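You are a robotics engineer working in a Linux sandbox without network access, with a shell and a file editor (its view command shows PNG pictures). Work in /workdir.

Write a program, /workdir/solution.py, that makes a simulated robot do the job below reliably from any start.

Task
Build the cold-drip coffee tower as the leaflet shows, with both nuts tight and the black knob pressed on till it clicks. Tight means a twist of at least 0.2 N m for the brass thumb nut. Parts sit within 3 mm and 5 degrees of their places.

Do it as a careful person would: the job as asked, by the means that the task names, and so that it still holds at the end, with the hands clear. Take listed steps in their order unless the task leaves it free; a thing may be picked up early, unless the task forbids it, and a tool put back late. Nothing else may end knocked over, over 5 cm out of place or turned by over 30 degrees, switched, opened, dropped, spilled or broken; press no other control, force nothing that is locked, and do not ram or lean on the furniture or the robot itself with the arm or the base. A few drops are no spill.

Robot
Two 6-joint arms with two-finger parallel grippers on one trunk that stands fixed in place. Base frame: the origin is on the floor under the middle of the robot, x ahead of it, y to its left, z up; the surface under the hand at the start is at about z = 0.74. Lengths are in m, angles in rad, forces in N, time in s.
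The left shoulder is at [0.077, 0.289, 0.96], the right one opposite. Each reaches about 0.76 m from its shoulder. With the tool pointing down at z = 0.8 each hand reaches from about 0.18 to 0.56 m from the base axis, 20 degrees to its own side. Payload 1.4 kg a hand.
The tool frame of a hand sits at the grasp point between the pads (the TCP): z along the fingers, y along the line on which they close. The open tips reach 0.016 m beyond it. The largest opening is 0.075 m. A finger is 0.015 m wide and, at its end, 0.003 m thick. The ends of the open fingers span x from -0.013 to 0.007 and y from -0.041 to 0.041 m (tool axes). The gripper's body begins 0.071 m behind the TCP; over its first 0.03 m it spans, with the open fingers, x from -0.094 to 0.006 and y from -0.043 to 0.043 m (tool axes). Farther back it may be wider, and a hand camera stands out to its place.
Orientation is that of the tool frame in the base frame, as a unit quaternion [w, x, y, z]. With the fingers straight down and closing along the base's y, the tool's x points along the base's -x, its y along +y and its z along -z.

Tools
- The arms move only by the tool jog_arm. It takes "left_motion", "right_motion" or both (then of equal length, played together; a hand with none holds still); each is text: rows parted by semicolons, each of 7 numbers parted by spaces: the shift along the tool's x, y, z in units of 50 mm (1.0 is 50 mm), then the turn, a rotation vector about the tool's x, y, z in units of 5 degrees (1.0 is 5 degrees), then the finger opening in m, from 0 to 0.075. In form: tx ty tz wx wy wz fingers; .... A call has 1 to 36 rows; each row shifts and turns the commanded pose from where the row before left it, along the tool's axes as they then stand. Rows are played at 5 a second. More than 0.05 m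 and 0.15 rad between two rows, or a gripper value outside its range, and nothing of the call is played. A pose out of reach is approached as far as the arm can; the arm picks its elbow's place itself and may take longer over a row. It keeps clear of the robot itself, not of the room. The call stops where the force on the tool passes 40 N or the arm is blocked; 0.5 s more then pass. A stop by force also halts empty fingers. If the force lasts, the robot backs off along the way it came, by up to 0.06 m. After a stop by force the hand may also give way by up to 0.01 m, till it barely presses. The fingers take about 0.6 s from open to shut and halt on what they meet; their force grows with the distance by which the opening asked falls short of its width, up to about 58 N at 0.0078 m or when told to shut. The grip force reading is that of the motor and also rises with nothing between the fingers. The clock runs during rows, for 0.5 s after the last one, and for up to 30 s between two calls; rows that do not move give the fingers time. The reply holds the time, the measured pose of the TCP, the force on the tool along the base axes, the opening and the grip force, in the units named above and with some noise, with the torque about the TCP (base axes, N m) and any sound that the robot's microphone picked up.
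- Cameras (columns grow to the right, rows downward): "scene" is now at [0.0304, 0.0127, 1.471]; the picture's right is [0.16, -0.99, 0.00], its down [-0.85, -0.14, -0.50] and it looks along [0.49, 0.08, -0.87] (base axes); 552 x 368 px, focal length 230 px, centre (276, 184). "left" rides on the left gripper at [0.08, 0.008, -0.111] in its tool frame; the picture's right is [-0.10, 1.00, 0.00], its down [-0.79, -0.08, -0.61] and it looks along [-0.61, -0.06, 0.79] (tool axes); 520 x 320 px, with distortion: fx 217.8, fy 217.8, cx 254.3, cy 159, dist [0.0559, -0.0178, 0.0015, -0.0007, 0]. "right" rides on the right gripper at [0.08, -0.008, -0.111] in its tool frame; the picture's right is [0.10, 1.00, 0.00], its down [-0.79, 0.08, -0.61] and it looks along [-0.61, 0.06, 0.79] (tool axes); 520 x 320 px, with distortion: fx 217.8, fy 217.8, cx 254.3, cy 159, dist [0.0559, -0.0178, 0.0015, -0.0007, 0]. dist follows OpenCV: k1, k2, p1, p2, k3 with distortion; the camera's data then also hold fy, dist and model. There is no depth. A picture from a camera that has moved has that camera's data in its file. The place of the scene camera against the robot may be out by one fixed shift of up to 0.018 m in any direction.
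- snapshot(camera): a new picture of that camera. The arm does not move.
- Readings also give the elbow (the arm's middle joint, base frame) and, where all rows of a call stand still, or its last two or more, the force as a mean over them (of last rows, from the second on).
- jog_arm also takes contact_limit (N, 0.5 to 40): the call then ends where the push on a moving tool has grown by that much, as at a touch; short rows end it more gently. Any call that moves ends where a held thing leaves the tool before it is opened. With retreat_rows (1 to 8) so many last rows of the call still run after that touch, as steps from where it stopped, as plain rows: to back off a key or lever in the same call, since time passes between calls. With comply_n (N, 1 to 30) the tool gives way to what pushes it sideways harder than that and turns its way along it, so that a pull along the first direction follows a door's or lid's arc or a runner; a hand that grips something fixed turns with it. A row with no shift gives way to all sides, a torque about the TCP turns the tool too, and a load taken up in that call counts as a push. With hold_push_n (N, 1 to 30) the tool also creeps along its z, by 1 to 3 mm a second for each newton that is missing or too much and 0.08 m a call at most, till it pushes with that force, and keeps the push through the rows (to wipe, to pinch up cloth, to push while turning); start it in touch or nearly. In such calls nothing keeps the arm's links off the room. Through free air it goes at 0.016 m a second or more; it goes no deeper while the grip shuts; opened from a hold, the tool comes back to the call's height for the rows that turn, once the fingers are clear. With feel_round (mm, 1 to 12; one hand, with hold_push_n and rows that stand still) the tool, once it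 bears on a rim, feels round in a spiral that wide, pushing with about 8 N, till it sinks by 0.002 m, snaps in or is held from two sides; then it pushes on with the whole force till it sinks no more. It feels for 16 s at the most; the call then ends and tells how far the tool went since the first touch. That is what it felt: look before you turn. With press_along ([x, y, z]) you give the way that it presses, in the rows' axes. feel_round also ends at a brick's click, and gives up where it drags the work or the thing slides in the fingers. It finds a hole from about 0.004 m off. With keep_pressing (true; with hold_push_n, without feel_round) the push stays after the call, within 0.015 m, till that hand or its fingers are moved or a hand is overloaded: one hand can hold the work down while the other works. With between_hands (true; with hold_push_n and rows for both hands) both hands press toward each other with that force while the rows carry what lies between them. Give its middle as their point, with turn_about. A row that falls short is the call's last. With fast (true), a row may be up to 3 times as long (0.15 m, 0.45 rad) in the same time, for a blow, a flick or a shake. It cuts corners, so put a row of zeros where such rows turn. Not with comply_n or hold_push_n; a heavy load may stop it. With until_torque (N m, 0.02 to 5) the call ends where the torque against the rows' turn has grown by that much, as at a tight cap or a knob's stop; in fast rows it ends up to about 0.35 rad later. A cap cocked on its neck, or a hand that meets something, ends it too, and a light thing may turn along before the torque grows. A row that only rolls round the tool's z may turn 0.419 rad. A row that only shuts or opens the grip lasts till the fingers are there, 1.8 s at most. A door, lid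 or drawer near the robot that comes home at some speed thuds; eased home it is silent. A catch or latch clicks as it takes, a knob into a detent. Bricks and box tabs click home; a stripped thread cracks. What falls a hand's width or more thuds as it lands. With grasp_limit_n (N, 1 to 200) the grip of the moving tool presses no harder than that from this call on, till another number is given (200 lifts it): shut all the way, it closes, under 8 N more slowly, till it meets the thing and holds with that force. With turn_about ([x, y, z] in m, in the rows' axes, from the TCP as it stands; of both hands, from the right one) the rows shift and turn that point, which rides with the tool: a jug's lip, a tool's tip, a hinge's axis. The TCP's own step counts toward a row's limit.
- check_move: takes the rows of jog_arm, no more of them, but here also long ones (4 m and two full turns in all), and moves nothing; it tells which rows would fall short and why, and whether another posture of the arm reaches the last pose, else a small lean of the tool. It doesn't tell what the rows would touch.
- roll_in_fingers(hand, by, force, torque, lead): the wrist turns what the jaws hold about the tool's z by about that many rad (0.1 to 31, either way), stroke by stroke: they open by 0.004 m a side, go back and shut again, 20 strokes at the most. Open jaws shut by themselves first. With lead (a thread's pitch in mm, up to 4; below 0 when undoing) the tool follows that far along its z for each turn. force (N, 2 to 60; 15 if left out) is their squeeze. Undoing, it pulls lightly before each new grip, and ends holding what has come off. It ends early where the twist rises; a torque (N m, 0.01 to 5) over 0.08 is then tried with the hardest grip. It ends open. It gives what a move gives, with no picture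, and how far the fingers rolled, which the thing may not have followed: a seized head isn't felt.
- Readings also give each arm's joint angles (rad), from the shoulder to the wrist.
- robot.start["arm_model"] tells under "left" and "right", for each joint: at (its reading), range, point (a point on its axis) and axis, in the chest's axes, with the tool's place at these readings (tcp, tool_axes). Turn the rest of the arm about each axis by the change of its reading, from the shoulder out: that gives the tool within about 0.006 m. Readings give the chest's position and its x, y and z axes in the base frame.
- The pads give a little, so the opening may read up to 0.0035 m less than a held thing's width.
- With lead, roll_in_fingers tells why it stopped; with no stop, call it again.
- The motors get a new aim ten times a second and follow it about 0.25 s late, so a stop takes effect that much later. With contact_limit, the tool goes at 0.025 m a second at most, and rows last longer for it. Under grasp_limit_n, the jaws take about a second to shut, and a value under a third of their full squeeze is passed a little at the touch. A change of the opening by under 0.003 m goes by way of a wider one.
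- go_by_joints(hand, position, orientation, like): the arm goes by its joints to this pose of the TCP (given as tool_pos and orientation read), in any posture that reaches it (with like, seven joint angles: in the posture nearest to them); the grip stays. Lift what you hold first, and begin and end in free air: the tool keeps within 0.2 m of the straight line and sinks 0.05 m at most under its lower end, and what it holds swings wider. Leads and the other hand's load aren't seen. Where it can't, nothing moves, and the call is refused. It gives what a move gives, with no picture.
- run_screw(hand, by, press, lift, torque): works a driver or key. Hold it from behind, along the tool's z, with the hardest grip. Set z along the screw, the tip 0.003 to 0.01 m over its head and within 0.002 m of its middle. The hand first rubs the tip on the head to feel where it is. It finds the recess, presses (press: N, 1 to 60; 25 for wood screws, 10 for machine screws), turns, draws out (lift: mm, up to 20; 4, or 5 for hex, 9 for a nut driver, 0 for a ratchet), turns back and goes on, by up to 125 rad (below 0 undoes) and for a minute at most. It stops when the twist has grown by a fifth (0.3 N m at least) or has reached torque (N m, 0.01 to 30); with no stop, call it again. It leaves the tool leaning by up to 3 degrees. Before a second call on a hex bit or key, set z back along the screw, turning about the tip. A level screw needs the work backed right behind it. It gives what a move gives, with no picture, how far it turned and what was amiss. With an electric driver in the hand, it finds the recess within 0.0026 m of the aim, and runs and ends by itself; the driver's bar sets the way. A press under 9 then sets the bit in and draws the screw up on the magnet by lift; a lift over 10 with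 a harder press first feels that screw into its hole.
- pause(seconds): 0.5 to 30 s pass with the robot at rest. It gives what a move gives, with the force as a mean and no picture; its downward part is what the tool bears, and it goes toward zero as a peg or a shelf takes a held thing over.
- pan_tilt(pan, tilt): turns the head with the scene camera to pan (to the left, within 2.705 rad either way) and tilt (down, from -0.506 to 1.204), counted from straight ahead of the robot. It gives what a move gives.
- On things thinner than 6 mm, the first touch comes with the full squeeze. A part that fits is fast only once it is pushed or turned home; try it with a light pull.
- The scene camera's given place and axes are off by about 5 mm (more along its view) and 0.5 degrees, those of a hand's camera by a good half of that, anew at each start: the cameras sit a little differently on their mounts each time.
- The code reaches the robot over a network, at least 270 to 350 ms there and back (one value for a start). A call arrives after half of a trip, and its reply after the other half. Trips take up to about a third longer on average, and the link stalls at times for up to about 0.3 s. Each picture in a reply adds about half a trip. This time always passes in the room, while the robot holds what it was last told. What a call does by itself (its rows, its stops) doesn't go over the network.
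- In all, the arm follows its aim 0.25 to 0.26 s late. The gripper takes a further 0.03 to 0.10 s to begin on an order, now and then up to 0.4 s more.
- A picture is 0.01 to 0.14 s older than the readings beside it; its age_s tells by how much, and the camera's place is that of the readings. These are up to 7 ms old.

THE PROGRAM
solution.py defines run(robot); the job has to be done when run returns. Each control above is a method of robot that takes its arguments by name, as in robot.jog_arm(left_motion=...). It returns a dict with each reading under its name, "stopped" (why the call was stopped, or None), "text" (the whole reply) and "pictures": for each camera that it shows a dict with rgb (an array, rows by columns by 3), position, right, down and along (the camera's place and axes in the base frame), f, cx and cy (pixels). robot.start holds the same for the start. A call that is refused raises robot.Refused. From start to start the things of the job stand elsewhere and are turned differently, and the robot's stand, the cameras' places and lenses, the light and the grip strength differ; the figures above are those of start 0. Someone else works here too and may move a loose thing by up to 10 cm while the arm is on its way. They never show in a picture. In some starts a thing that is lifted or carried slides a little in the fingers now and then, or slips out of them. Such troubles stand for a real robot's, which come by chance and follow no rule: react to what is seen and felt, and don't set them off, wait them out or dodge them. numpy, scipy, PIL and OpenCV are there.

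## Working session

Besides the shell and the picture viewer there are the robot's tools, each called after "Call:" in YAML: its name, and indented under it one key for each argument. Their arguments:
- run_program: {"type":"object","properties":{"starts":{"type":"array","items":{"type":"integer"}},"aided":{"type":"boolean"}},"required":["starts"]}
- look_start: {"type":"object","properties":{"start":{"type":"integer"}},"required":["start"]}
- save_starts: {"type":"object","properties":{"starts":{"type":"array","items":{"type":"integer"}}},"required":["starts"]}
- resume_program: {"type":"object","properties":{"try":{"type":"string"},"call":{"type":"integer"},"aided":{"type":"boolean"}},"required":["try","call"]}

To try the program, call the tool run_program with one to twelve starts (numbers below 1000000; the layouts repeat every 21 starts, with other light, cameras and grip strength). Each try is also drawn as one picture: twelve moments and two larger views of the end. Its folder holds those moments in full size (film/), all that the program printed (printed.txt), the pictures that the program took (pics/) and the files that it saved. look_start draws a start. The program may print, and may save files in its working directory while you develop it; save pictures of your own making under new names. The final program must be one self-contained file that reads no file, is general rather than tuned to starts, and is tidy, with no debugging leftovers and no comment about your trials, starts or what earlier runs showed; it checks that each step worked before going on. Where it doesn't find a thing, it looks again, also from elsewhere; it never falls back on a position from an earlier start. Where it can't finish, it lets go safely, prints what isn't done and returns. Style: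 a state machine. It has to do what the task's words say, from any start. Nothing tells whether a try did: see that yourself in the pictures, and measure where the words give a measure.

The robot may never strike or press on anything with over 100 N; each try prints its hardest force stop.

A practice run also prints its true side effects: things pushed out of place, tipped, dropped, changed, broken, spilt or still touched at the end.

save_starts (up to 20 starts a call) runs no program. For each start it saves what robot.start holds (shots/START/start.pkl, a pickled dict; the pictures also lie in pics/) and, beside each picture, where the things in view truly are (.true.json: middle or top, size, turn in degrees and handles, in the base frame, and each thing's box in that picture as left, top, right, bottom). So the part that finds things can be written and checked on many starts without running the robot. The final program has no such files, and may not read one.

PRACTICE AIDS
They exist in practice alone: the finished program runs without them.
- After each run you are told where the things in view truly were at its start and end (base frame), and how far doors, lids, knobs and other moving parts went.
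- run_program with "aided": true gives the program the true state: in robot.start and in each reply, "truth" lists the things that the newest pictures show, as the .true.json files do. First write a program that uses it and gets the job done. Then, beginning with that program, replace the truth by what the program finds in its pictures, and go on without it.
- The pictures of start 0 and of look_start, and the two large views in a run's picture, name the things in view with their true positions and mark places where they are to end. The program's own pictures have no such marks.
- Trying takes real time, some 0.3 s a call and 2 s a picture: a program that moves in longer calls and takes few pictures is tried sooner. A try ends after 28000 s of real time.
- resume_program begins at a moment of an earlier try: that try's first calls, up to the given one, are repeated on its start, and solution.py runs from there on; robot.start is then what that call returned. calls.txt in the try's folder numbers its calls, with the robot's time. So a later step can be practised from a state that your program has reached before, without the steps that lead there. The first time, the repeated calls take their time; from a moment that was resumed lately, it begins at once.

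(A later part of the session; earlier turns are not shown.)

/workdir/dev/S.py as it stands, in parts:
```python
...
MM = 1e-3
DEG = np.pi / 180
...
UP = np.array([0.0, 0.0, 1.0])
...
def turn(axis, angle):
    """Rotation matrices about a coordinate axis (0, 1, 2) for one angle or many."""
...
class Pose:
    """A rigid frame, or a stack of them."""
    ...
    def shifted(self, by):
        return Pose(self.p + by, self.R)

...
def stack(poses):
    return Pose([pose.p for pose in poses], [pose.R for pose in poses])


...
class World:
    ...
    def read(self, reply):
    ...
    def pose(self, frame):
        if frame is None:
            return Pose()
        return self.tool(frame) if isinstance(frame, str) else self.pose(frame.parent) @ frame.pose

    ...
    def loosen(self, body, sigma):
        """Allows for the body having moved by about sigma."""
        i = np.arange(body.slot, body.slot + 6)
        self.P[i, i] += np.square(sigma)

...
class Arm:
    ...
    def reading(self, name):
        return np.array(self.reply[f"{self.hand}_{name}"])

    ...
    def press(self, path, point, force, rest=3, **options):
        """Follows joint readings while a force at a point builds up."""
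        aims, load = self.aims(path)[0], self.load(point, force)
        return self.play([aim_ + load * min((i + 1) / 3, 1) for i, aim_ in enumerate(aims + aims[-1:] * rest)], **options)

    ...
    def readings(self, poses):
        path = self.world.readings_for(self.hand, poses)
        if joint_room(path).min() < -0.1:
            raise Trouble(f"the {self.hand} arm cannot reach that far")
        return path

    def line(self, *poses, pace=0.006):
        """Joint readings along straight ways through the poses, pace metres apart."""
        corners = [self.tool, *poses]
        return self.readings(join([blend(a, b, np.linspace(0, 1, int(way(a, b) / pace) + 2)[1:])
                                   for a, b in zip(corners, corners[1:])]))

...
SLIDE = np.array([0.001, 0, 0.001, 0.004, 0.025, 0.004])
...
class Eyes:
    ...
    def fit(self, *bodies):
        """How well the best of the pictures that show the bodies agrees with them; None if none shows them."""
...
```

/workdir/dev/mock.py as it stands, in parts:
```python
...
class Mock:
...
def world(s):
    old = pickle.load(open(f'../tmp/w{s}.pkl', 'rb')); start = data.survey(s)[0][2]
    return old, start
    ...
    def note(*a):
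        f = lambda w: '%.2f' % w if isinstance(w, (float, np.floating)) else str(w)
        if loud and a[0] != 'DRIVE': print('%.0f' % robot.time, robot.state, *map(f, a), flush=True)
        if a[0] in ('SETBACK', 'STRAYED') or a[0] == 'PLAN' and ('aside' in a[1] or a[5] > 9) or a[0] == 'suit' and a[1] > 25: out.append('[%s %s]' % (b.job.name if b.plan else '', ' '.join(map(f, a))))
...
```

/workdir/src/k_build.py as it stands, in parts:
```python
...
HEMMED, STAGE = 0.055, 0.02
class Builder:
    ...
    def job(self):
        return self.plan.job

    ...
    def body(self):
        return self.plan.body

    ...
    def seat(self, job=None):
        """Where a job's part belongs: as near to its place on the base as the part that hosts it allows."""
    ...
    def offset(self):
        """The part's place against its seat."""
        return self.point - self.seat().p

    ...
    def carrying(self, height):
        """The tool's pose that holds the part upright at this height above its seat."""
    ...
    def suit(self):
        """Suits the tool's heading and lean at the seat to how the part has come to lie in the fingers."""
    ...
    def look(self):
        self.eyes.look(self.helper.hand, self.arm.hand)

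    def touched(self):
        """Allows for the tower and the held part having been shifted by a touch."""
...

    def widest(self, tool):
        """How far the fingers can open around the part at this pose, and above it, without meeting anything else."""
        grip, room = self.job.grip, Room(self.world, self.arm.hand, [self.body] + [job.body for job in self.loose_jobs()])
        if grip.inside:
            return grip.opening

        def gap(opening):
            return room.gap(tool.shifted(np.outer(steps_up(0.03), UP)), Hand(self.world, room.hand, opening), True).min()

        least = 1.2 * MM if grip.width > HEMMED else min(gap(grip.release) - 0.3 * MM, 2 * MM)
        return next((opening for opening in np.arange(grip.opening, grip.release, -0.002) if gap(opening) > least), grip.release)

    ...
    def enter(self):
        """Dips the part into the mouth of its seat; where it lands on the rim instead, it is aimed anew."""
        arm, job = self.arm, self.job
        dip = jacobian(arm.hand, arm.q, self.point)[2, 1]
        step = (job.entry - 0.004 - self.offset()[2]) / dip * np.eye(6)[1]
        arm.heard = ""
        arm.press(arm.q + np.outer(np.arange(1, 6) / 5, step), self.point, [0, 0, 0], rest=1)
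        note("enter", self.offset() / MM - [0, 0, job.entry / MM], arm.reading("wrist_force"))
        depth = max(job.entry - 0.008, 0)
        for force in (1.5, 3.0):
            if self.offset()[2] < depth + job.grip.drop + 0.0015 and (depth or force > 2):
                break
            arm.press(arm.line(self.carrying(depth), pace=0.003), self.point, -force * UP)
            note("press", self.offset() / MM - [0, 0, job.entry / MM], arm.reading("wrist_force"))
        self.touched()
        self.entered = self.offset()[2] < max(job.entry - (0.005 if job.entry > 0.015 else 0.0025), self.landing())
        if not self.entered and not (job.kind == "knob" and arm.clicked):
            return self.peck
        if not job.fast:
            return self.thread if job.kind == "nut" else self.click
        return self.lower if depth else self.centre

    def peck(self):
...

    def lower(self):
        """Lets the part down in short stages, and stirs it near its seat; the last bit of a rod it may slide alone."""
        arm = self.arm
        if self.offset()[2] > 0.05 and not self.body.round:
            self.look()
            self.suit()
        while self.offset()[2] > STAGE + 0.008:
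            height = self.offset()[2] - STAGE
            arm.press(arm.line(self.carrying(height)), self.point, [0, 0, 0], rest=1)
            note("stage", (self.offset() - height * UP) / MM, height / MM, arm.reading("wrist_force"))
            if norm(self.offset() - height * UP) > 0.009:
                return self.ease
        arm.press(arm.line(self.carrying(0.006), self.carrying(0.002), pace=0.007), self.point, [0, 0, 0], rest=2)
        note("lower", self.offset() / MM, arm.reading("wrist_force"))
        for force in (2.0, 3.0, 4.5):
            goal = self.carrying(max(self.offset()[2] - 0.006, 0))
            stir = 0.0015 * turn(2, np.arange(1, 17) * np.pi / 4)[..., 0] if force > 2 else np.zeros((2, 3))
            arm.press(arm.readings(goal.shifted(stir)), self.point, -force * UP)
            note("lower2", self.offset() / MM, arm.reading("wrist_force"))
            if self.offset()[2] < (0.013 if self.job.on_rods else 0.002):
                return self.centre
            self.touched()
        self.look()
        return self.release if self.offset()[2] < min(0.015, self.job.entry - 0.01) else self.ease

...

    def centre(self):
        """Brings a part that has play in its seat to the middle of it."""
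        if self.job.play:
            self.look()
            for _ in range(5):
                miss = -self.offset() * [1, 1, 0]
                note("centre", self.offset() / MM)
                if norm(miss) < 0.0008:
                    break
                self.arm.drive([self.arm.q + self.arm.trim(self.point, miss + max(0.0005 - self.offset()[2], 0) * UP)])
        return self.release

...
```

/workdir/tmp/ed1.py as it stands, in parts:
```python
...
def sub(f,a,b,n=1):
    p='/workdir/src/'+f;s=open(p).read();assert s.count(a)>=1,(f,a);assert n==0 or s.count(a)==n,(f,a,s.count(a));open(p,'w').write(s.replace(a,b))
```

```bash
cd /workdir; cat src/h_arm.py; cat src/c_parts.py; diff tmp/src_run034/k_build.py src/k_build.py
```

```text
# ---------------------------------------------------------------- driving an arm

STIFFNESS = np.array([80.0, 80, 80, 10, 10, 10])
LEAD = np.array([0, 0, 0, 0.7, 0.7, 0.7])
OPEN = 0.075


class Friction:
    """Learns for each joint the middle and the half width of the band in which its aim does not move it."""

    def __init__(self, hand):
        self.hand, self.x = hand, np.c_[[0, -2, -3, -1, 0, 0], [8, 18, 16, 15, 13.5, 13.5]] * 1e-3
        self.P = np.tile(np.diag([0.004, 0.002]) ** 2, (6, 1, 1))

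    def drag(self, q):
        """The band of the shoulder and of the elbow widens with the weight that they bear."""
        return np.array([1, 0.33, 0.42, 1, 1, 1]) + np.array([0, 0.12, 0.115, 0, 0, 0]) * abs(gravity_torque(self.hand, q))

    def aim(self, q, sense=0):
        return q + self.x[:, 0] + sense * self.drag(q) * self.x[:, 1]

    def forget(self, middle):
        self.P[:, 0, 0] += np.square(middle)
        self.P[:, 1, 1] += np.square(middle / 5)

    def learn(self, q, sense, short):
        """Takes in how far the joints stopped short after going in this sense."""
        H = np.c_[abs(sense), sense * self.drag(q)]
        PH = np.einsum("nij,nj->ni", self.P, H)
        gain = PH / ((H * PH).sum(1, keepdims=True) + 0.0027 ** 2)
        self.x += gain * np.clip(short, -0.02, 0.02)[:, None]
        self.P -= gain[:, :, None] * PH[:, None, :]


class Arm:
    """Takes one arm through true poses of its tool, aiming each joint ahead by what its friction holds back."""

    def __init__(self, robot, world, hand):
        self.robot, self.world, self.hand = robot, world, hand
        self.command, self.friction = self.q, Friction(hand)
        self.opening, self.reply, self.heard = OPEN, robot.start, ""

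    @property
    def q(self):
        return self.world.arms[self.hand].q

    @property
    def tool(self):
        return self.world.tool(self.hand)

    @property
    def width(self):
        return self.world.arms[self.hand].opening

    @property
    def held(self):
        return next((body for body in self.world.present() if body.parent == self.hand), None)

    @property
    def gripping(self):
        """Whether something halts the fingers short of the opening asked."""
        return abs(self.width - self.opening) > 0.0035

    @property
    def clicked(self):
        return "snap" in self.heard or "click" in self.heard

    def reading(self, name):
        return np.array(self.reply[f"{self.hand}_{name}"])

    def shape(self, opening=None):
        return Hand(self.world, self.hand, self.width if opening is None else opening, self.held)

    def play(self, aims, opening=None, **options):
        """Sends joint aims as rows, after first setting a new opening with the joints at ease.

        Tells whether they ran to their end, which only a torque or a touch asked for may prevent.
        """
        rows, openings = [], [self.opening] * len(aims)
        if opening is not None:
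            aims, openings = [self.friction.aim(self.q)] * 2 + aims, [self.opening] + [opening] * (len(aims) + 1)
        for aim_, opening in zip(aims, openings):
            before, after = forward(self.hand, self.command), forward(self.hand, aim_)
            count = int(max(norm(after.p - before.p) / 0.048, norm(rotvec(before.R.T @ after.R)) / 0.145)) + 1
            for pose in blend(before, after, np.arange(1, count + 1) / count):
                step = before.inverse() @ pose
                rows.append(" ".join(f"{x:.6f}" for x in (*step.p / 0.05, *rotvec(step.R) / (5 * DEG), opening)))
                before = pose
            self.command = aim_
        self.opening = openings[-1]
        for first in range(0, len(rows), 36):
            self.reply = self.robot.jog_arm(**{self.hand + "_motion": ";".join(rows[first:first + 36])}, **options)
            self.world.read(self.reply)
            self.heard += "".join(self.reply["text"].partition("heard:")[1:])
            if self.reply["stopped"]:
                self.command = self.q
                if "left the tool" in self.reply["stopped"]:
                    raise Slipped(f"the {self.hand} hand has lost its hold")
                if "until_torque" in options or "contact_limit" in options:
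                    return False
                raise Blocked(f"the {self.hand} arm {self.reply['stopped']}")
            if "out of reach" in self.reply["text"]:
                self.anchor()
                raise Trouble(f"the {self.hand} arm fell short")
            if self.held and self.opening == GRIPS[self.held.kind].shut and not self.gripping:
                raise Trouble(f"the {self.held.kind} has left the fingers")
        return True

    def anchor(self):
        """Sets the commanded pose outright, since rows only add to it."""
        self.command = self.q
        tool = forward(self.hand, self.q)
        try:
            self.reply = self.robot.go_by_joints(
                hand=self.hand, position=tool.p.tolist(), like=np.insert(self.q, 2, 0).tolist(),
                orientation=np.roll(Rotation.from_matrix(tool.R).as_quat(), 1).tolist())
        except self.robot.Refused:
            return
        self.world.read(self.reply)

    def aims(self, path):
        """Aims that draw the joints along a path of readings, and the sense in which each joint went last."""
        path = np.asarray(path)
        path = path + LEAD * np.diff(path, axis=0, append=path[-1:])
        at, sense, out = self.q, np.zeros(6), []
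        for q in path:
            moves = (abs(q - at) > 0.0012) | ((q - at) * sense > 0)
            sense, at = np.where(moves, np.sign(q - at), sense), np.where(moves, q, at)
            out.append(self.friction.aim(at, sense))
        return out, sense, at

    def drive(self, path, opening=None, leeway=0.018):
        """Follows joint readings through free air, one a row, and leaves the joints at ease."""
        self.friction.forget(0.0006 + 0.008 * min(norm(path[-1] - self.q), 0.8))
        aims, sense, end = self.aims(path)
        self.play(aims + [aims[-1]] * 2 + [self.friction.aim(end)], opening)
        note("DRIVE", self.hand, self.held and self.held.kind, *sense.astype(int), *(aims[-1] - self.q) / MM, *(end - self.q) / MM, *self.q)
        if way(forward(self.hand, end), forward(self.hand, self.q)) > leeway:
            raise Blocked(f"the {self.hand} arm is held back")
        self.friction.learn(self.q, sense, end - self.q)

    def press(self, path, point, force, rest=3, **options):
        """Follows joint readings while a force at a point builds up."""
        aims, load = self.aims(path)[0], self.load(point, force)
        return self.play([aim_ + load * min((i + 1) / 3, 1) for i, aim_ in enumerate(aims + aims[-1:] * rest)], **options)

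    def load(self, point, force, torque=(0, 0, 0)):
        """The joints' offsets that exert a force at a point and a torque."""
        return jacobian(self.hand, self.q, point).T @ np.r_[force, torque] / STIFFNESS

    def readings(self, poses):
        path = self.world.readings_for(self.hand, poses)
        if joint_room(path).min() < -0.1:
            raise Trouble(f"the {self.hand} arm cannot reach that far")
        return path

    def line(self, *poses, pace=0.006):
        """Joint readings along straight ways through the poses, pace metres apart."""
        corners = [self.tool, *poses]
        return self.readings(join([blend(a, b, np.linspace(0, 1, int(way(a, b) / pace) + 2)[1:])
                                   for a, b in zip(corners, corners[1:])]))

    def glide(self, *poses, pace=0.006):
        self.drive(self.line(*poses, pace=pace))

    def trim(self, point, shift, swing=None):
        """Steps of the shoulder and the wrist alone that shift a point, and perhaps swing the tool about the vertical."""
        joints, rows = ([1, 3, 4], [0, 1, 2]) if swing is None else ([1, 3, 4, 5], [0, 1, 2, 5])
        J, steps = jacobian(self.hand, self.q, point)[np.ix_(rows, joints)], np.zeros(6)
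        steps[joints] = np.linalg.solve(J.T @ J + 1e-4 * np.eye(len(joints)), J.T @ np.r_[shift, swing or 0][:len(rows)])
        return steps

    def visit(self, goal):
        """Goes to the pose if there is ample room at it and a route to it; tells whether it did."""
        return Room(self.world, self.hand).gap(stack([goal]), self.shape())[0] > 0.015 and bool(self.travel(goal))

    def travel(self, goal, short_of=0.0):
        """Goes to the pose by a clear route, slowing down at corners and where it is narrow.

        It halts where the clearance falls below short_of for good, and gives the poses that are left;
        None if there is no route.
        """
        room, hand = Room(self.world, self.hand), self.shape()
        corners = room.route(self.tool, goal, hand)
        if corners is None:
            return None
        rows = []
        for a, b in zip(corners, corners[1:]):
            shares = np.linspace(0, 1, int(way(a, b) / 0.005) + 2)
            gap = room.gap(blend(a, b, shares), hand)
            gap = np.min([np.roll(np.pad(gap, 3, "edge"), shift)[3:-3] for shift in range(-3, 4)], 0)
            pace = np.minimum(np.clip(1.1 * gap, 0.006, 0.03), 0.008 + 0.6 * way(a, b) * np.minimum(shares, 1 - shares))
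            time = np.r_[0, np.cumsum(np.diff(shares) * way(a, b) / pace[1:])]
            rows.append(blend(a, b, np.interp(np.linspace(0, time[-1], int(time[-1]) + 2)[1:], time, shares)))
        rows = join(rows)
        last = max(np.nonzero(room.gap(rows, hand) >= short_of)[0], default=0) if short_of else len(rows.p) - 1
        self.drive(self.readings(rows[:last + 1]))
        return rows[last:]

    def narrow(self):
        """Has the fingers close a little during the next move."""
        self.opening = min(self.opening, self.width) - 0.0008

    def fingers(self, opening, force=None):
        """Sets the opening with the joints at ease."""
        options = {} if force is None else {"grasp_limit_n": force}
        self.play([], opening, **options)
        for _ in range(2):
            if force is None and abs(self.width - opening) > 0.0006:
                self.play([self.command] * 2)
        if force is None and self.width < opening - 0.0015:
            self.narrow()


# ---------------------------------------------------------------- the parts and the robot's own body

ROD_X, ROD_TOP, THREAD_END = 60, 234, 217
PEGS = [(-24, -24), (24, -24), (-24, 24), (24, 24)]
SOCKET, SOCKET_TOP, RACK_TOP = (60.7, 0), 38, 8
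IN_SOCKET = Pose(np.array([*SOCKET, SOCKET_TOP - 25]) * MM)


def rod(x):
    """The polished shaft, whose highlights pass for edges, and the dull thread."""
    return [Turned([(0, 18, -1), (4, 18, 0), (4, THREAD_END, 0), (0, THREAD_END, -1)], (x, 0), trust=0.2),
            Turned([(0, THREAD_END, -1), (4, THREAD_END, 1), (4, 232, 0), (2.5, ROD_TOP, 0), (0, ROD_TOP, -1)], (x, 0),
                   trust=2)]


SHAPES = {
    "base": [slab(158.5, 92.5, 7, 17.7, fitted="top"), slab(160, 92.5, 7, 16, fitted="foot"),
             slab(163, 95, 1.5, 5, fitted="foot"), Turned([(34.5, 18, 1), (34.5, 23, 1), (31, 23, 1), (31, 18, 1)]),
             *rod(-ROD_X), *rod(ROD_X)],
    "cork": [Turned([(0, 0, -1), (29.8, 0, 0), (29.8, 9.2, 1), (0, 10, -1)])],
    "carafe": [Turned([(0, 0, -1), (29, 1, 1), (29, 57.5, 1), (26.5, 57.5, 0), (26.5, 4, -1), (0, 4, -1)])],
    "funnel": [Turned([(8, 0, -1), (24, 0, -1), (24, 6, -1), (28.7, 6, 1), (29, 14.5, 1), (25, 15, -1), (7.7, 3.3, 1),
                       (8, 0, -1)])],
    "pillar": [Turned([(4.6, 0, -1), (8.8, 0, 1), (8.8, 89.5, 1), (4.6, 89.8, 1), (4.6, 0, -1)])],
    "shelf": [slab(152, 58.4, 0, 9.8, holes=[(0, 19.2), (-ROD_X, 4.5), (ROD_X, 4.5)]), bore(19.2, 0, 9.8),
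              bore(4.5, 0, 9.8, (-ROD_X, 0)), bore(4.5, 0, 9.8, (ROD_X, 0))],
    "collar": [Turned([(16, 0, -1), (18.5, 0, -1), (18.5, 7.8, -1), (24.8, 7.8, 1), (24.8, 15.7, 1), (16.6, 16, 1),
                       (16, 0, -1)])],
    "amber": [Turned([(0, 0, -1), (12, 0, 1), (12, 16, -1), (26, 17.5, 1), (26, 65.5, 1), (23.7, 65.5, 0),
                      (23.7, 20, -1), (0, 20, -1)])],
    "filter": [Turned([(0, 0, -1), (21.4, 0, 0), (21.4, 5, 1), (3, 5, -1), (3, 31, -1), (5.8, 31, 0), (6, 42.5, 1),
                       (0, 43, -1)])],
    "dish": [Turned([(8, 0, -1), (21, 0, -1), (21, 5.3, -1), (25.7, 5.3, 1), (26, 13.5, 1), (22, 14, -1), (8.7, 2.7, 1),
                     (8, 0, -1)])],
    "flask": [Turned([(0, 0, -1), (12, 0, 1), (12, 16, -1), (29, 17, 1), (29, 77.5, 1), (26.8, 77.5, 0),
                      (26.8, 20, -1), (0, 20, -1)])],
    "lid": [Turned([(6, 0, -1), (24, 0, -1), (24, 5.2, -1), (29, 5.2, 0), (29, 11.8, 1), (6.2, 12.1, 1), (6, 0, -1)])],
    "nut": [Turned([(4, 0, -1), (8.2, 0, 1), (8.2, 3.3, -1), (12.8, 3.3, 1), (12.9, 12.3, 1), (3.9, 12.5, 1), (4, 0, -1)])],
    "knob": [Turned([(0, 0, -1), (8.4, 0, 1), (9.5, 6.3, 0), (11.7, 13.2, 0), (11.6, 22.8, 0), (8.6, 26.8, 0),
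                     (4, 27.8, 0), (0, 28, -1)])],
    "needle": [Turned([(0, 0, -1), (2.5, 0, -1), (2.5, 25, -1), (7, 25, 0), (7, 29.5, 1), (3, 29.5, 0), (3, 79.5, 0),
                       (5.6, 79.5, 0), (5.6, 91, 1), (3.2, 91, 0), (3.2, 103, 0), (1.8, 105, 0), (0, 105, -1)])],
    "rack": [slab(114.5, 84.5, 1, 7.5, (16.2, 0)),
             Turned([(0, RACK_TOP, -1), (8.5, RACK_TOP, 0), (8.5, SOCKET_TOP, 0), (0, SOCKET_TOP, -1)], SOCKET)],
    "leaflet": [Block([(x, y, z) for x in (-210.5, 210.5) for y, z in ((3, 0), (0, 4), (148, 260), (152, 0))],
                      [(1, 5), (1, 2), (5, 6), (2, 6)])],
}


def finger_section(z, far, near, thickness):
    return [(x, y, z) for x in (far, near) for y in (0, thickness)]


def mirrored(corners, side):
    return np.array(corners, float) * [1, side, 1]


FINGER_SECTIONS = [finger_section(16, -4, 7.5, 3), finger_section(0, -18, 8, 4.5), finger_section(-16, -28, 8.3, 7.5),
                   finger_section(-40, -48, 8.4, 18.5), finger_section(-51, -86, 8.5, 24.5),
                   finger_section(-67, -88, 8.5, 25.5)]
SLIDERS = {"slider": [(x, y, z) for x in (-2, 10) for y in (-35, 23) for z in (-66, -76)],
           "plain": [(x, y, z) for x in (-98, -86) for y in (-35, 23) for z in (-66, -76)]}
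FINGER_WIRES = {
    "plain": [(-39.2, 0, -32.7), (-18.2, 0, -1.4), (-13.2, 0, 4.6), (-6.7, 0, 12.1), (8.5, 21.7, -53.3),
              (8.4, 7.3, -18.8), (8.1, 5.0, -9.6), (8.0, 2.5, 5.5), (7.1, 22.0, -64.7), (-4.4, 19.1, -66.7)],
    "slider": [(-33.7, 0, -27.6), (-17.8, 0, 0.4), (-14.0, 0, 4.9), (-7.5, 0, 12.4), (8.3, 22.5, -53.9),
               (8.4, 7.7, -19.0), (8.1, 5.5, -9.8), (8.0, 2.8, 5.2), (6.6, 23.0, -55.5), (6.0, 23.5, -67.4),
               (9.7, -28.9, -66.4), (9.9, -12.9, -66.6), (8.3, -34.7, -75.3), (5.1, -35.0, -71.1)],
}
PALM = Block([(x, y, z) for x in (-94, 7) for y in (-43, 43) for z in (-71, -101)])
MOTOR = Limb(np.array([-0.044, 0, -0.11]), np.array([-0.044, 0, -0.18]), 0.033)
PLATE = Block([(x, y, z) for x in (-110, 155) for y in (-425, 425) for z in (780, 850)])
TRUNK = [PLATE, Limb(np.array([-0.01, 0, 0.85]), np.array([-0.01, 0, 1.4]), 0.04),
         *[Limb(shoulder(hand) - 0.1 * UP, shoulder(hand), 0.055) for hand in SIDE]]


def finger_pieces(side, kind):
    blocks = [a + b for a, b in zip(FINGER_SECTIONS, FINGER_SECTIONS[1:])] + [SLIDERS[kind]]
    return [Block(mirrored(corners, side)) for corners in blocks] + [Wires(mirrored(FINGER_WIRES[kind], side))]


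def hand_pieces(hand):
    lens = np.array([0.08, 0.008 * SIDE[hand], -0.111])
    back = lens + [0.007, 0, -0.009]
    return [PALM, MOTOR, Limb(back - [0, 0.001, 0], back + [0, 0.001, 0], 0.021),
            Limb(back, np.array([0, 0, -0.12]), 0.01)]


def arm_limbs(hand, q):
    """Capsules (a, b, radius) around the upper arm, the forearm and the wrist with its motors."""
    _, points, axes = chain(hand, q)
    base, elbow, wrist, neck = (points[..., i, :] for i in (1, 2, 3, 4))
    across, outward = axes[..., 3, :], SIDE[hand] * axes[..., 4, :]
    knee = elbow + 0.05 * np.cross(unit(wrist - elbow), across)
    motor = neck + 0.062 * outward
    return [(base, elbow, 0.055), (elbow, knee, 0.055), (knee, wrist + 0.1 * (knee - wrist), 0.046),
            (wrist - 0.02 * across, wrist + 0.02 * across, 0.036), (wrist, neck, 0.036),
            (motor, motor + 0.3 * (wrist - neck), 0.042), (wrist, motor, 0.036)]
16c16
< HEMMED = 0.055
---
> HEMMED, STAGE = 0.055, 0.02
26,27c26,27
<         self.failed, self.setbacks, self.surveys, self.replans, self.pecks, self.strokes = [], 0, 0, 0, 0, 0
<         self.blocked = self.entered = False
---
>         self.setbacks = self.surveys = self.replans = self.pecks = self.wedges = self.strokes = 0
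>         self.failed, self.blocked, self.entered = [], False, False
216c216
<         self.entered, self.pecks, body.lost_at = False, 0, None
---
>         self.entered, self.pecks, self.wedges, body.lost_at = False, 0, 0, None
230c230
<     def lift_off(self):
---
>     def lift_off(self, height):
233c233
<         goal = arm.tool.shifted(self.clearing(arm.tool) * UP)
---
>         goal = arm.tool.shifted(height * UP)
335c335,346
<         return self.carry
---
>         return self.lay if lying(self.seat()) else self.carry
> 
>     def lay(self):
>         """Lays a fallen part down again with its new heading."""
>         arm, goal = self.arm, self.plan.tool(self.seat(), self.plan.leave_yaw)
>         self.go(arm, goal.shifted(0.015 * UP))
>         arm.press(arm.line(goal, pace=0.004), self.point, [0, 0, 0])
>         arm.fingers(self.job.grip.opening)
>         self.world.put(self.body, None, self.seat(), spread(0.006, 2e-4, 1e-3, 0.1))
>         self.setbacks += 1
>         self.lift_off(self.clearing(arm.tool))
>         return self.check
412c423
<         """Lets the part down to its seat, stirring it where it catches; a short way down a rod it may slide alone."""
---
>         """Lets the part down in short stages, and stirs it near its seat; the last bit of a rod it may slide alone."""
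413a425,433
>         if self.offset()[2] > 0.05 and not self.body.round:
>             self.look()
>             self.suit()
>         while self.offset()[2] > STAGE + 0.008:
>             height = self.offset()[2] - STAGE
>             arm.press(arm.line(self.carrying(height)), self.point, [0, 0, 0], rest=1)
>             note("stage", (self.offset() - height * UP) / MM, height / MM, arm.reading("wrist_force"))
>             if norm(self.offset() - height * UP) > 0.009:
>                 return self.ease
425c445,460
<         return self.release if self.offset()[2] < min(0.015, self.job.entry - 0.01) else self.peck
---
>         return self.release if self.offset()[2] < min(0.015, self.job.entry - 0.01) else self.ease
> 
>     def ease(self):
>         """Takes the load off a part that has caught, and rights it; one that stays wedged on a rod is let slide alone."""
>         arm, job = self.arm, self.job
>         if not job.on_rods or self.offset()[2] > job.entry - 0.012:
>             return self.peck
>         arm.press(arm.line(self.carrying(self.offset()[2])), self.point, [0, 0, 0])
>         self.touched()
>         self.world.loosen(self.body, 3 * SLIDE)
>         self.look()
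>         self.suit()
>         note("EASE", self.offset() / MM, self.world.pose(self.body).tilt / DEG, self.eyes.fit(self.body))
>         arm.press(arm.line(self.carrying(self.offset()[2] + 0.002), pace=0.003), self.point, [0, 0, 0])
>         self.wedges += 1
>         return self.lower if self.wedges < 4 else self.release
442c477
<         hold = arm.tool.inverse() @ self.world.pose(body)
---
>         hold, rise = arm.tool.inverse() @ self.world.pose(body), self.clearing(arm.tool)
448c483
<         self.lift_off()
---
>         self.lift_off(max(rise, self.clearing(arm.tool)))
545c580,581
<         return self.wind if free and (height > 0.001 or self.strokes % 3) else self.tighten
---
>         resists = not free or near and arm.reading("torque")[2] > 0.14
>         return self.tighten if resists or height < 0.001 and self.strokes % 3 == 0 else self.wind
561c597
<         arm.drive(self.arc(span + 0.1))
---
>         arm.drive(self.arc(span + 0.2))
563c599,600
<         tare = np.clip(np.mean([self.twist_on(0.025, 0)[0] for _ in range(4)][1:]), 0.05, 0.25)
---
>         arm.drive(self.arc(span + 0.08))
>         tare = np.clip(np.mean([self.twist_on(0.025, 0)[0] for _ in range(3)][1:]), 0.09, 0.25)
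610c647
<         over_seat = self.entered or norm(self.offset()[:2]) < 0.008
---
>         over_seat = self.entered or norm(self.offset()[:2]) < 0.008 and not lying(self.seat())
612a650,653
>             if lying(self.seat()):
>                 return self.lay
>             if self.blocked and self.entered and job.on_rods and job.fast:
>                 return self.release
684c725,726
<         undone = [job.name for job in self.jobs if not job.done or job.doubtful or job.play and norm(job.body.pose.p[:2]) > 0.003]
---
>         undone = [job.name for job in self.jobs if not job.done or job.doubtful
>                   or job.play and job.kind != "filter" and norm(job.body.pose.p[:2]) > 0.003]
```

```bash
cd /workdir; sed -n 1,135p src/i_plan.py; cat dev/harness.py; cat dev/build.py; cat tmp/ed1.py; ls runs 2>/dev/null | tail -5; ls
```

```text
# ---------------------------------------------------------------- what goes where, and how it is held

class Grip:
    """How a kind of part is held, in mm: its width there, and the height of the fingertips or of the pads' middle.

    The fingertips may land on the tower while the part is still short of its seat by drop, or more if they hold it low.
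    """

    def __init__(self, width, tips=None, pads=None, pitches=(-10, 45), force=20, lift=25, drop=0, inside=False):
        self.width, self.tips, self.pads, self.force = width * MM, tips, pads, force
        self.pitches = np.arange(pitches[0], pitches[1] + 1, 5) * DEG
        self.lift, self.drop, self.inside = lift * MM, drop * MM, inside
        self.opening = 0.004 if inside else min(self.width + 0.016, OPEN)
        self.release = self.width if inside else self.width + 0.001
        self.shut = self.width + 0.02 if inside else 0

    def tool(self, pitch):
        """The tool's pose in the part's frame."""
        R = aim(0, pitch)
        if self.pads:
            return Pose(MM * (self.pads * UP - R @ [0, 0, 5]), R)
        across = 1.75 + 3.5 * np.sin(pitch)
        sunk = max((7.5 - across) * np.sin(pitch), (-4 - across) * np.sin(pitch))
        return Pose(MM * ((self.tips + sunk) * UP - R @ [across, 0, 16]), R)


GRIPS = {
    "cork": Grip(59.4, tips=4.7, drop=0.3, pitches=(-20, 60)), "carafe": Grip(58, pads=44, pitches=(0, 60)),
    "funnel": Grip(57.6, tips=5.5, drop=0.5, pitches=(-20, 60)),
    "pillar": Grip(17.6, pads=77, pitches=(20, 80), force=30, lift=55), "shelf": Grip(30, tips=1.5, inside=True),
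    "collar": Grip(49.6, tips=7, drop=1), "amber": Grip(52, pads=52, pitches=(0, 70)), "filter": Grip(12, tips=33),
    "dish": Grip(51.6, tips=5, drop=0.5, pitches=(-10, 50)), "nut": Grip(26, tips=3.5, pitches=(15, 50)),
    "flask": Grip(58, pads=63, pitches=(0, 70)), "needle": Grip(11.2, pads=86, pitches=(25, 80), lift=40),
    "lid": Grip(58, tips=4.5, drop=1), "knob": Grip(23.3, pads=20, pitches=(15, 60), force=40),
}
ANY_PITCH = np.arange(-45, 101, 5) * DEG
YAWS = np.arange(-180, 180, 6) * DEG
HOVER = 0.016
FAIR = 4
GRAZE = 0.001
NUT_SPAN = 0.048


class Job:
    """One part's place in the base's frame, in mm.

    The part is above the tower from clear above that place on, goes into a narrow mouth at entry above it,
    and has some play in the part that hosts it. A job with a spot only sets a part aside there.
    """

    def __init__(self, name, kind, x=0, z=0, entry=0, host=None, play=0, clear=0, spot=None):
        self.name, self.kind, self.host, self.spot = name, kind, host, spot
        self.place, self.entry, self.play, self.grip = np.array([x, 0, z]) * MM, entry * MM, play * MM, GRIPS[kind]
        self.clear = max(clear, entry) * MM
        self.body, self.plan, self.done, self.doubtful, self.visits = None, None, False, False, 0
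        self.fast = bool(spot) or kind not in ("nut", "knob")
        self.on_rods = not spot and kind in ("pillar", "shelf", "nut")


def leaflet_jobs():
    def on_rods(name, kind, z):
        return [Job(f"{name} {n}", kind, x, z, ROD_TOP - z) for n, x in ((1, -ROD_X), (2, ROD_X))]

    return [Job("cork mat", "cork", 0, 18, 5), Job("carafe", "carafe", 0, 28, play=5),
            Job("funnel lid", "funnel", 0, 79.5, 6, "carafe", 1.5), *on_rods("lower pillar", "pillar", 18),
            Job("lower shelf", "shelf", 0, 108, 126), Job("lower collar", "collar", 0, 110, 8, "lower shelf"),
            Job("amber cylinder", "amber", 0, 110, 16, "lower collar", 1),
            Job("filter disc", "filter", 0, 130, 45.5, "amber cylinder", 1),
            Job("drip dish", "dish", 0, 170, 5.5, "amber cylinder", 1), *on_rods("upper pillar", "pillar", 118),
            Job("upper shelf", "shelf", 0, 208, 26), *on_rods("nut", "nut", 218),
            Job("upper collar", "collar", 0, 210, 8, "upper shelf"),
            Job("water flask", "flask", 0, 210, 16, "upper collar", 1),
            Job("needle", "needle", 0, 205, 25, "water flask", clear=82.5), Job("wooden lid", "lid", 0, 282, 28, "needle"),
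            Job("knob", "knob", 0, 296, 14, "needle")]


def height_of(body, pose=Pose()):
    return max(top_of(piece, pose) for piece in body.pieces if piece.solid)


def half_width(piece):
    return piece.radius if isinstance(piece, Turned) else piece.bound


def radius_of(body):
    return max(map(half_width, body.pieces))


def lowest_tip(tool):
    return tool.outward(np.array(FINGER_SECTIONS[0]) * MM)[:, 2].min()


def clearing_height(body, pose, tool):
    """How far the tool rises from its hold until the fingertips are well above the part."""
    return height_of(body, pose) - lowest_tip(tool) + 0.012


def stance(pose):
    """A part's frame without any turn about its own axis; upright unless the part lies on its side."""
    return Pose(pose.p, rot(unit(np.cross(UP, pose.R[:, 2])) * pose.tilt * lying(pose)))


class Take:
    """A hand and its hold on a part, with the cost of taking the part so at each heading of the tool."""

    def __init__(self, body, hand, pitch, hold, yaws, costs):
        self.body, self.hand, self.pitch, self.hold, self.yaws, self.costs = body, hand, pitch, hold, yaws, costs


class Plan:
    """A job with the take that serves it, and the tool's headings where it takes the part and where it leaves it.

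    The tool makes up for a share (righting) of the part's tilt in the fingers, and can swing both ways by sweep.
    """

    def __init__(self, job, take, take_yaw, leave_yaw, sweep, take_cost, cost):
        self.job, self.body, self.hand, self.pitch, self.hold = job, take.body, take.hand, take.pitch, take.hold
        self.take_yaw, self.leave_yaw, self.sweep, self.take_cost, self.cost = take_yaw, leave_yaw, sweep, take_cost, cost
        self.righting, self.origin = 1, None

    def tool(self, frame, yaw):
        return frame @ Pose(R=turn(2, yaw)) @ self.hold


def least_gap(room, tools, hand, shifts, gap, landing=False):
    """Lessens each gap that is still open to the least one at these shifts of the tool."""
    gap = gap.copy()
    for shift in shifts:
        live = gap > -GRAZE
        if live.any():
            gap[live] = np.minimum(gap[live], room.gap(tools.shifted(shift)[live], hand, landing))
    return gap



import pickle, time, traceback, os, sys
np.set_printoptions(precision=1, suppress=True, linewidth=200)
class Tap:
    def __init__(s, robot):
        s.t0 = time.time()
        s.r, s.start, s.Refused, s.calls, s.time, s.rec = robot, robot.start, robot.Refused, 0, 0, [('start', {}, robot.start)]
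    def __getattr__(s, name):
        f = getattr(s.r, name)
        def g(**kw):
            if s.time > 3900 or time.time() - s.t0 > 4800: raise SystemExit('dev guard')
            r = f(**kw); s.calls += 1; s.time = r.get('time', s.time)
            s.rec.append((name, kw, {k: v for k, v in r.items() if k != 'pictures'}))
            if 'text' in r and name != 'snapshot':
                odd = [l for l in r['text'].split('\n') if not l.startswith(('left_', 'right_', 'time', 'chest', 'head', 'left joints', 'right joints'))]
                odd = [l for l in odd if not l.startswith(('stops so far', 'stopped in'))]
                if odd: note('REPLY', odd)
            return r
        return g
TAP = None
def note(*words):
    f = lambda w: '%.2f' % w if isinstance(w, (float, np.floating)) else str(w)
    with open('drive.txt' if words[0] == 'DRIVE' else 'log.txt', 'a') as out: out.write('%d %.0f ' % (TAP.calls, TAP.time) + ' '.join(map(f, words)) + '\n')
_see = World.see
def see(w, v, only=None):
    res = _see(w, v, only)
    if only: return res
    dots = {}
    for b, s in res.items(): dots[(b.kind, b.slot)] = (v.project(w.pose(b).outward(s.X)).astype(np.float32), s.fit)
    os.makedirs('see', exist_ok=True)
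    pickle.dump((v.camera, cv2.imencode('.png', v.rgb)[1], dots), open('see/%04d_%s.pkl' % (v.number, v.camera), 'wb'))
    return res
World.see = see
_view = World.view
def view(w, camera, picture):
    v = _view(w, camera, picture); v.number = TAP.calls; v.picture = picture; return v
World.view = view
def dump(b, state):
    e = b.eyes; keep = b.robot, e.views, e.seen; b.robot = e.robot = None; e.views, e.seen = [], {}
    for a in b.arms.values(): a.robot = None; a.reply = {k: v for k, v in a.reply.items() if k not in ('pictures', 'truth')}
    os.makedirs('state', exist_ok=True)
    import io
    class P(pickle.Pickler):
        def persistent_id(s, o):
            if isinstance(o, type) and o.__name__ in globals() and globals()[o.__name__] is o and o.__module__ == __name__: return ('c', o.__name__)
            if isinstance(o, list) and o and hasattr(o[0], 'solid'):
                for k, v in SHAPES.items():
                    if v is o: return ('s', k)
            if isinstance(o, Grip): return ('g', next(k for k, v in GRIPS.items() if v is o)) if o in GRIPS.values() else None
    P(open('state/%04d_%s.pkl' % (TAP.calls, state), 'wb')).dump(b)
    b.robot, e.views, e.seen = keep; e.robot = b.robot
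    for a in b.arms.values(): a.robot = b.robot
def load(path, robot):
    class U(pickle.Unpickler):
        def persistent_load(s, i): return {'c': globals(), 's': SHAPES, 'g': GRIPS}[i[0]][i[1]]
    b = U(open(path, 'rb')).load(); b.robot = b.eyes.robot = robot
    for a in b.arms.values(): a.robot = robot
    for a in b.world.arms.values():
        f = Joints('left' if a is b.world.arms['left'] else 'right')
        for x, y in zip(a.fingers + [a.palm], f.fingers + [f.palm]): x.pieces = y.pieces
    for job, new in zip(b.jobs, leaflet_jobs()): job.__dict__.update({**new.__dict__, **{k: v for k, v in job.__dict__.items() if k not in ('place', 'entry', 'grip', 'host')}})
    return b
def begin(robot):
    global TAP
    TAP = Tap(robot)
    if RESUME:
        import glob
        path = sorted(glob.glob('/workdir/runs/%s/state/%04d_%s.pkl' % RESUME))[0]; TAP.calls = RESUME[1]
        b = load(path, TAP); return b, getattr(b, path[:-4].split('/')[-1][5:])
    b = Builder(TAP); return b, b.survey
def run(robot):
    b, state = begin(robot); t = time.time()
    try:
        state = PREPARE(b) or state
        while state:
            if state.__name__ != 'wind' or b.strokes % 6 == 0: dump(b, state.__name__)
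            if UNTIL(b, state.__name__): break
            state = b.step(state) if hasattr(b, 'step') else state()
    except (Exception, SystemExit):
        dump(b, 'failed'); note(traceback.format_exc()); print(traceback.format_exc().split('\n')[-2][:200])
    finally:
        note('END real %.0f cpu %.0f' % (time.time() - t, time.process_time())); pickle.dump(TAP.rec[1:], open('rec.pkl', 'wb'))
RESUME = None
UNTIL = lambda b, state: False
PREPARE = lambda b: None
import glob,sys
def source(upto='z'):
    return ''.join(open(f).read() for f in sorted(glob.glob('/workdir/src/[a-z]_*.py')) if f.split('/')[-1][0]<=upto)
def lib(upto='z'):
    open('/workdir/dev/S.py','w').write(source(upto))
if __name__=='__main__':
    lib()
    if len(sys.argv)>1:
        open('/workdir/solution.py','w').write(source()+''.join(open(f).read() for f in sys.argv[1:] if f!='-'))
import re
def sub(f,a,b,n=1):
    p='/workdir/src/'+f;s=open(p).read();assert s.count(a)>=1,(f,a);assert n==0 or s.count(a)==n,(f,a,s.count(a));open(p,'w').write(s.replace(a,b))
034_start51
035_start45
035_start50
035_start51
035_start60
dev
pics
runs
shots
solution.py
src
start0
tmp
```

```bash
cd /workdir/tmp; cat > e120.py <<'EOF'
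from ed1 import sub
import re
p='/workdir/src/k_build.py'; s=open(p).read()
a=s.index('    def lower(self):'); b=s.index('    def centre(self):')
new='''    def slide(self):
        """Lets a part down its rods in short stages; where it catches, as on the step under the thread, it is stirred."""
        arm, height, catches = self.arm, self.job.entry - STAGE, 0
        while height > 0:
            arm.press(arm.line(self.carrying(height)), self.point, [0, 0, 0], rest=1)
            note("stage", (self.offset() - height * UP) / MM, height / MM, arm.reading("wrist_force"))
            if self.offset()[2] < height + 0.0055:
                height -= STAGE
                continue
            catches += 1
            if catches > 7:
                return self.peck if self.offset()[2] > self.job.entry - 0.012 else self.release
            if catches % 3:
                self.stir(self.offset()[2])
            else:
                arm.press(arm.line(self.carrying(self.offset()[2] + 0.005)), self.point, [0, 0, 0])
                self.touched()
                self.world.loosen(self.body, 2 * SLIDE)
                self.look()
                self.suit()
                note("EASE", self.offset() / MM, self.world.pose(self.body).tilt / DEG, self.eyes.fit(self.body))
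        return self.lower

    def lower(self):
        """Lets the part down to its seat, stirring it where it catches; the last bit of a rod it may slide alone."""
        arm = self.arm
        way_down = self.carrying(min(self.offset()[2], 0.006)), self.carrying(0.002)
        arm.press(arm.line(*way_down, pace=0.007), self.point, [0, 0, 0], rest=2)
        note("lower", self.offset() / MM, arm.reading("wrist_force"))
        for force in (2.0, 3.0, 4.5):
            goal = self.carrying(max(self.offset()[2] - 0.006, 0))
            stir = 0.0015 * turn(2, np.arange(1, 17) * np.pi / 4)[..., 0] if force > 2 else np.zeros((2, 3))
            arm.press(arm.readings(goal.shifted(stir)), self.point, -force * UP)
            note("lower2", self.offset() / MM, arm.reading("wrist_force"))
            if self.offset()[2] < (0.013 if self.job.on_rods else 0.002):
                return self.centre
            self.touched()
        self.look()
        return self.release if self.offset()[2] < min(0.015, self.job.entry - 0.01) else self.peck

'''
s=s[:a]+new+s[b:]
open(p,'w').write(s)
f='k_build.py'
sub(f,'HEMMED, STAGE = 0.055, 0.02\n','HEMMED, STAGE = 0.055, 0.025\n')
sub(f,'self.pecks = self.wedges = self.strokes','self.pecks = self.strokes')
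sub(f,'self.entered, self.pecks, self.wedges, body.lost_at = False, 0, 0, None','self.entered, self.pecks, body.lost_at = False, 0, None')
sub(f,'''        return self.lower if depth else self.centre
''','''        return self.slide if job.on_rods else self.lower if depth else self.centre
''')
sub(f,'''    def widest(self, tool):
''','''    def stir(self, height):
        """Rests a part lightly on what it has caught on at this height, circles and wiggles it, and lets it sink a little."""
        poses, middle = [], self.seat().p
        for row in range(1, 25):
            share = min(row, 25 - row, 4) / 4
            wiggle = Pose(middle + 0.003 * share * turn(2, row * np.pi / 4)[:, 0], turn(2, 0.025 * share * np.sin(1.25 * row)))
            poses.append(wiggle @ self.carrying(max(height - 0.0045, 0.002)).shifted(-middle))
        poses.append(self.carrying(max(height - 0.009, 0.001)))
        self.arm.press(self.arm.readings(stack(poses)), self.point, [0, 0, 0], rest=1)
        note("stir", (self.offset() - height * UP) / MM, self.arm.reading("wrist_force"))

    def widest(self, tool):
''')
EOF
python3 e120.py; cd ../dev; cat > x.py <<'EOF'
def PREPARE(b):
    b.jobs = [j for j in b.jobs if j.name in ('lower pillar 1', 'lower pillar 2', 'lower shelf', 'upper pillar 1', 'upper pillar 2', 'upper shelf')]
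EOF
python3 build.py harness.py x.py; (OMP_NUM_THREADS=1 timeout 500 python3 mock.py 4 2>&1 | tail -30)
```

```text
cork mat: seated at 60 s, 0.3 mm and 0.1 degrees from its place
carafe: seated at 122 s, 0.3 mm and 0.1 degrees from its place
funnel lid: seated at 185 s, 0.1 mm and 0.1 degrees from its place
lower pillar 1: seated at 262 s, 0.0 mm and 0.1 degrees from its place
lower pillar 2: seated at 342 s, 0.2 mm and 0.1 degrees from its place
lower shelf: seated at 412 s, 0.1 mm and 0.1 degrees from its place
lower collar: seated at 473 s, 0.1 mm and 0.1 degrees from its place
amber cylinder: seated at 543 s, 0.2 mm and 0.1 degrees from its place
filter disc: seated at 605 s, 0.3 mm and 0.1 degrees from its place
drip dish: seated at 663 s, 0.5 mm and 0.1 degrees from its place
upper pillar 1: seated at 732 s, 0.4 mm and 0.1 degrees from its place
upper pillar 2: seated at 807 s, 0.2 mm and 0.1 degrees from its place
upper shelf: seated at 871 s, 0.1 mm and 0.1 degrees from its place
nut 1: tightened with 0.40 N m
nut 1: seated at 1196 s, 0.0 mm and 0.0 degrees from its place
nut 2: tightened with 0.40 N m
nut 2: seated at 1483 s, 0.1 mm and 0.0 degrees from its place
upper collar: seated at 1543 s, 0.2 mm and 0.1 degrees from its place
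water flask: seated at 1605 s, 0.2 mm and 0.1 degrees from its place
needle: seated at 1673 s, 0.3 mm and 0.1 degrees from its place
wooden lid: seated at 1737 s, 0.7 mm and 0.1 degrees from its place
knob: clicked
knob: seated at 1804 s, 0.6 mm and 0.1 degrees from its place
The tower is built, both nuts are tight and the knob is pressed home.
== 4 cpu 89 sim 1819 {'funnel lid carry l': np.float64(-0.5)}
```

```bash
cd /workdir/dev; cat mock.py | head -120; ls ../runs/035_start51/state; grep -c "" ../runs/035_start51/calls.txt
```

```text
import sys, pickle, time, traceback
import S, data
from S import *
np.set_printoptions(precision=1, suppress=True, linewidth=200)
class Refused(Exception): pass
class Mock:
    Refused = Refused
    def __init__(s, start, seed):
        s.start = start; s.rng = np.random.default_rng(seed); s.time = 0; s.calls = 0
        s.q = {h: np.delete(start[h + '_joint angles'], 2) for h in SIDE}
        s.cmd = {h: forward(h, s.q[h]) for h in SIDE}; s.open = {h: .075 for h in SIDE}; s.fr = {h: Friction(h) for h in SIDE}
        s.worst = {}; s.clicks = 0; s.state = ''; s.times = {}
    def reply(s, stopped=None, text=''):
        s.calls += 1
        r = {'stopped': stopped, 'text': text, 'time': s.time}
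        for h in SIDE:
            r[h + '_joint angles'] = np.insert(s.q[h], 2, 0); r[h + '_tool_pos'] = forward(h, s.q[h]).p; r[h + '_opening'] = s.open[h]
            r[h + '_wrist_force'] = np.zeros(3); r[h + '_torque'] = np.array([0, 0, .12 + .4 * bool(s.state == 'tighten' and getattr(s, 'grip', None))]); r[h + '_grasp_force'] = 0.
        return r
    def tick(s, t): s.time += t; s.times[s.state] = s.times.get(s.state, 0) + t
    def go_by_joints(s, hand, **k):
        s.cmd[hand] = forward(hand, s.q[hand]); s.tick(1.5); return s.reply()
    def jog_arm(s, **k):
        h = 'left' if 'left_motion' in k else 'right'; b = s.b; w = b.world; qs = []; stopped = None; text = ''
        rows = np.array([[float(x) for x in r.split()] for r in k[h + '_motion'].split(';')])
        assert len(rows) <= 36 and (norm(rows[:, :3]) <= 1).all() and (norm(rows[:, 3:6]) * 5 * DEG <= .15).all() and np.isfinite(rows).all()
        assert (rows[:, 6] >= 0).all() and (rows[:, 6] <= .075).all(), rows[:, 6]
        ops = []
        for i, r in enumerate(rows):
            s.cmd[h] = s.cmd[h] @ Pose(r[:3] * .05, rot(r[3:6] * 5 * DEG)); c = inverse(h, s.cmd[h]); f = s.fr[h]
            if joint_room(c).min() < -0.02: text = 'out of reach'
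            mid = c - f.x[:, 0]; band = f.drag(s.q[h]) * f.x[:, 1]
            s.q[h] = s.q[h] + (np.clip(s.q[h], mid - band, mid + band) - s.q[h]) * (0.6 if s.state == 'tighten' and getattr(s, 'grip', None) else 1); o = r[6]
            if b.plan and b.plan.hand == h and s.state in ('grasp', 'wind', 'tighten', 'revisit') and o == b.job.grip.shut: s.grip = (h, b.job.grip)
            if getattr(s, 'grip', None) and s.grip[0] == h:
                if o == s.grip[1].shut: o = s.grip[1].width
                else: s.grip = None
            s.open[h] = o; qs.append(s.q[h]); ops.append(o); s.tick(.2)
            if 'until_torque' in k and i > 6 and b.offset()[2] < 3e-4: stopped = 'torque'; s.cmd[h] = forward(h, s.q[h]); break
            if 'contact_limit' in k and i > 3: stopped = 'touch'; s.cmd[h] = forward(h, s.q[h]); break
        s.tick(.9)
        if s.state == 'click':
            s.clicks += 1; text += 'heard: snap' * (s.clicks > 2)
        landing = s.state not in ('approach', 'carry', 'choose', 'withdraw', 'survey', 'put_down', 'revisit') or (b.plan and b.plan.hand != h and False)
        room = Room(w, h, [b.body] if b.plan and b.plan.hand == h and landing else []); room.joint_margin = -.2
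        g = room.gap(w.tool(h, np.array(qs)), Hand(w, h, ops[-1], b.arms[h].held), bool(landing and b.plan and b.plan.hand == h)).min()
        if s.state != 'wind' and g < (-.001 if landing else 0): s.worst[(b.job.name if b.plan else '', s.state, h[0])] = min(g, s.worst.get((b.job.name if b.plan else '', s.state, h[0]), 1))
        return s.reply(stopped, text)
def stub(b, robot, tilt):
    e = b.eyes
    def look(*c):
        robot.tick(1.0 * len(c))
        for body in b.world.present():
            if body.parent in SIDE and not getattr(body, 'tilted', 0):
                body.tilted = 1; g = GRIPS[body.kind]; r = robot.rng
                c = np.array([0, 0, .008]); R = rot(np.array([r.normal() * .008, r.normal() * tilt, r.normal() * .008]))
                body.pose = Pose(c - R @ c + r.normal(size=3) * [.001, 0, .0007], R) @ body.pose
            elif body.parent not in SIDE: body.tilted = 0
        e.views, e.seen = [], {}
    e.look = look; e.fit = lambda *b: .8
def world(s):
    old = pickle.load(open(f'../tmp/w{s}.pkl', 'rb')); start = data.survey(s)[0][2]
    return old, start
def make(s, tilt=.04):
    old, start = world(s); robot = Mock(start, s); b = Builder(robot); robot.b = b; w = b.world
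    w.x, w.P, w.table = old.x, old.P, old.table
    for k in set(x.kind for x in w.bodies):
        for new, o in zip(w.of_kind(k), old.of_kind(k)):
            new.known = o.known
            if new.parent is None: new.pose = o.pose
    stub(b, robot, tilt); return b, robot
def play(s, loud=False, prepare=None, hook=None):
    b, robot = make(s); out = []; t = time.time()
    def note(*a):
        f = lambda w: '%.2f' % w if isinstance(w, (float, np.floating)) else str(w)
        if loud and a[0] != 'DRIVE': print('%.0f' % robot.time, robot.state, *map(f, a), flush=True)
        if a[0] in ('SETBACK', 'STRAYED') or a[0] == 'PLAN' and ('aside' in a[1] or a[5] > 9) or a[0] == 'suit' and a[1] > 25: out.append('[%s %s]' % (b.job.name if b.plan else '', ' '.join(map(f, a))))
    S.note = note
    def survey():
        out.append('SURVEY'); return b.choose
    survey.__name__ = 'survey'; b.survey = survey
    if prepare: prepare(b)
    state = b.choose
    try:
        while state:
            robot.state = state.__name__
            if hook: hook(b, robot)
            state = b.step(state)
            if robot.time > 6000: out.append('ENDLESS'); break
    except Exception: traceback.print_exc()
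    print('==', s, 'cpu %.0f sim %.0f' % (time.time() - t, robot.time), *out, {' '.join(k): round(v / MM, 1) for k, v in robot.worst.items()}, flush=True)
    if loud: print({k: round(v) for k, v in robot.times.items()})
    return b, robot
if __name__ == '__main__':
    S.Arm.load = lambda s, *a: np.zeros(6)
    loud = 'v' in sys.argv
    for s in [int(a) for a in sys.argv[1:] if a != 'v']: play(s, loud)
0000_survey.pkl
0015_choose.pkl
0016_approach.pkl
0023_grasp.pkl
0028_carry.pkl
0033_align.pkl
0037_enter.pkl
0039_lower.pkl
0134_failed.pkl
134
```

```bash
cd /workdir/dev; cat > x.py <<'EOF'
RESUME = ('035_start51', 37, 'enter')
UNTIL = lambda b, state: state == 'choose'
EOF
python3 build.py harness.py x.py
```

```text
(no output)
```

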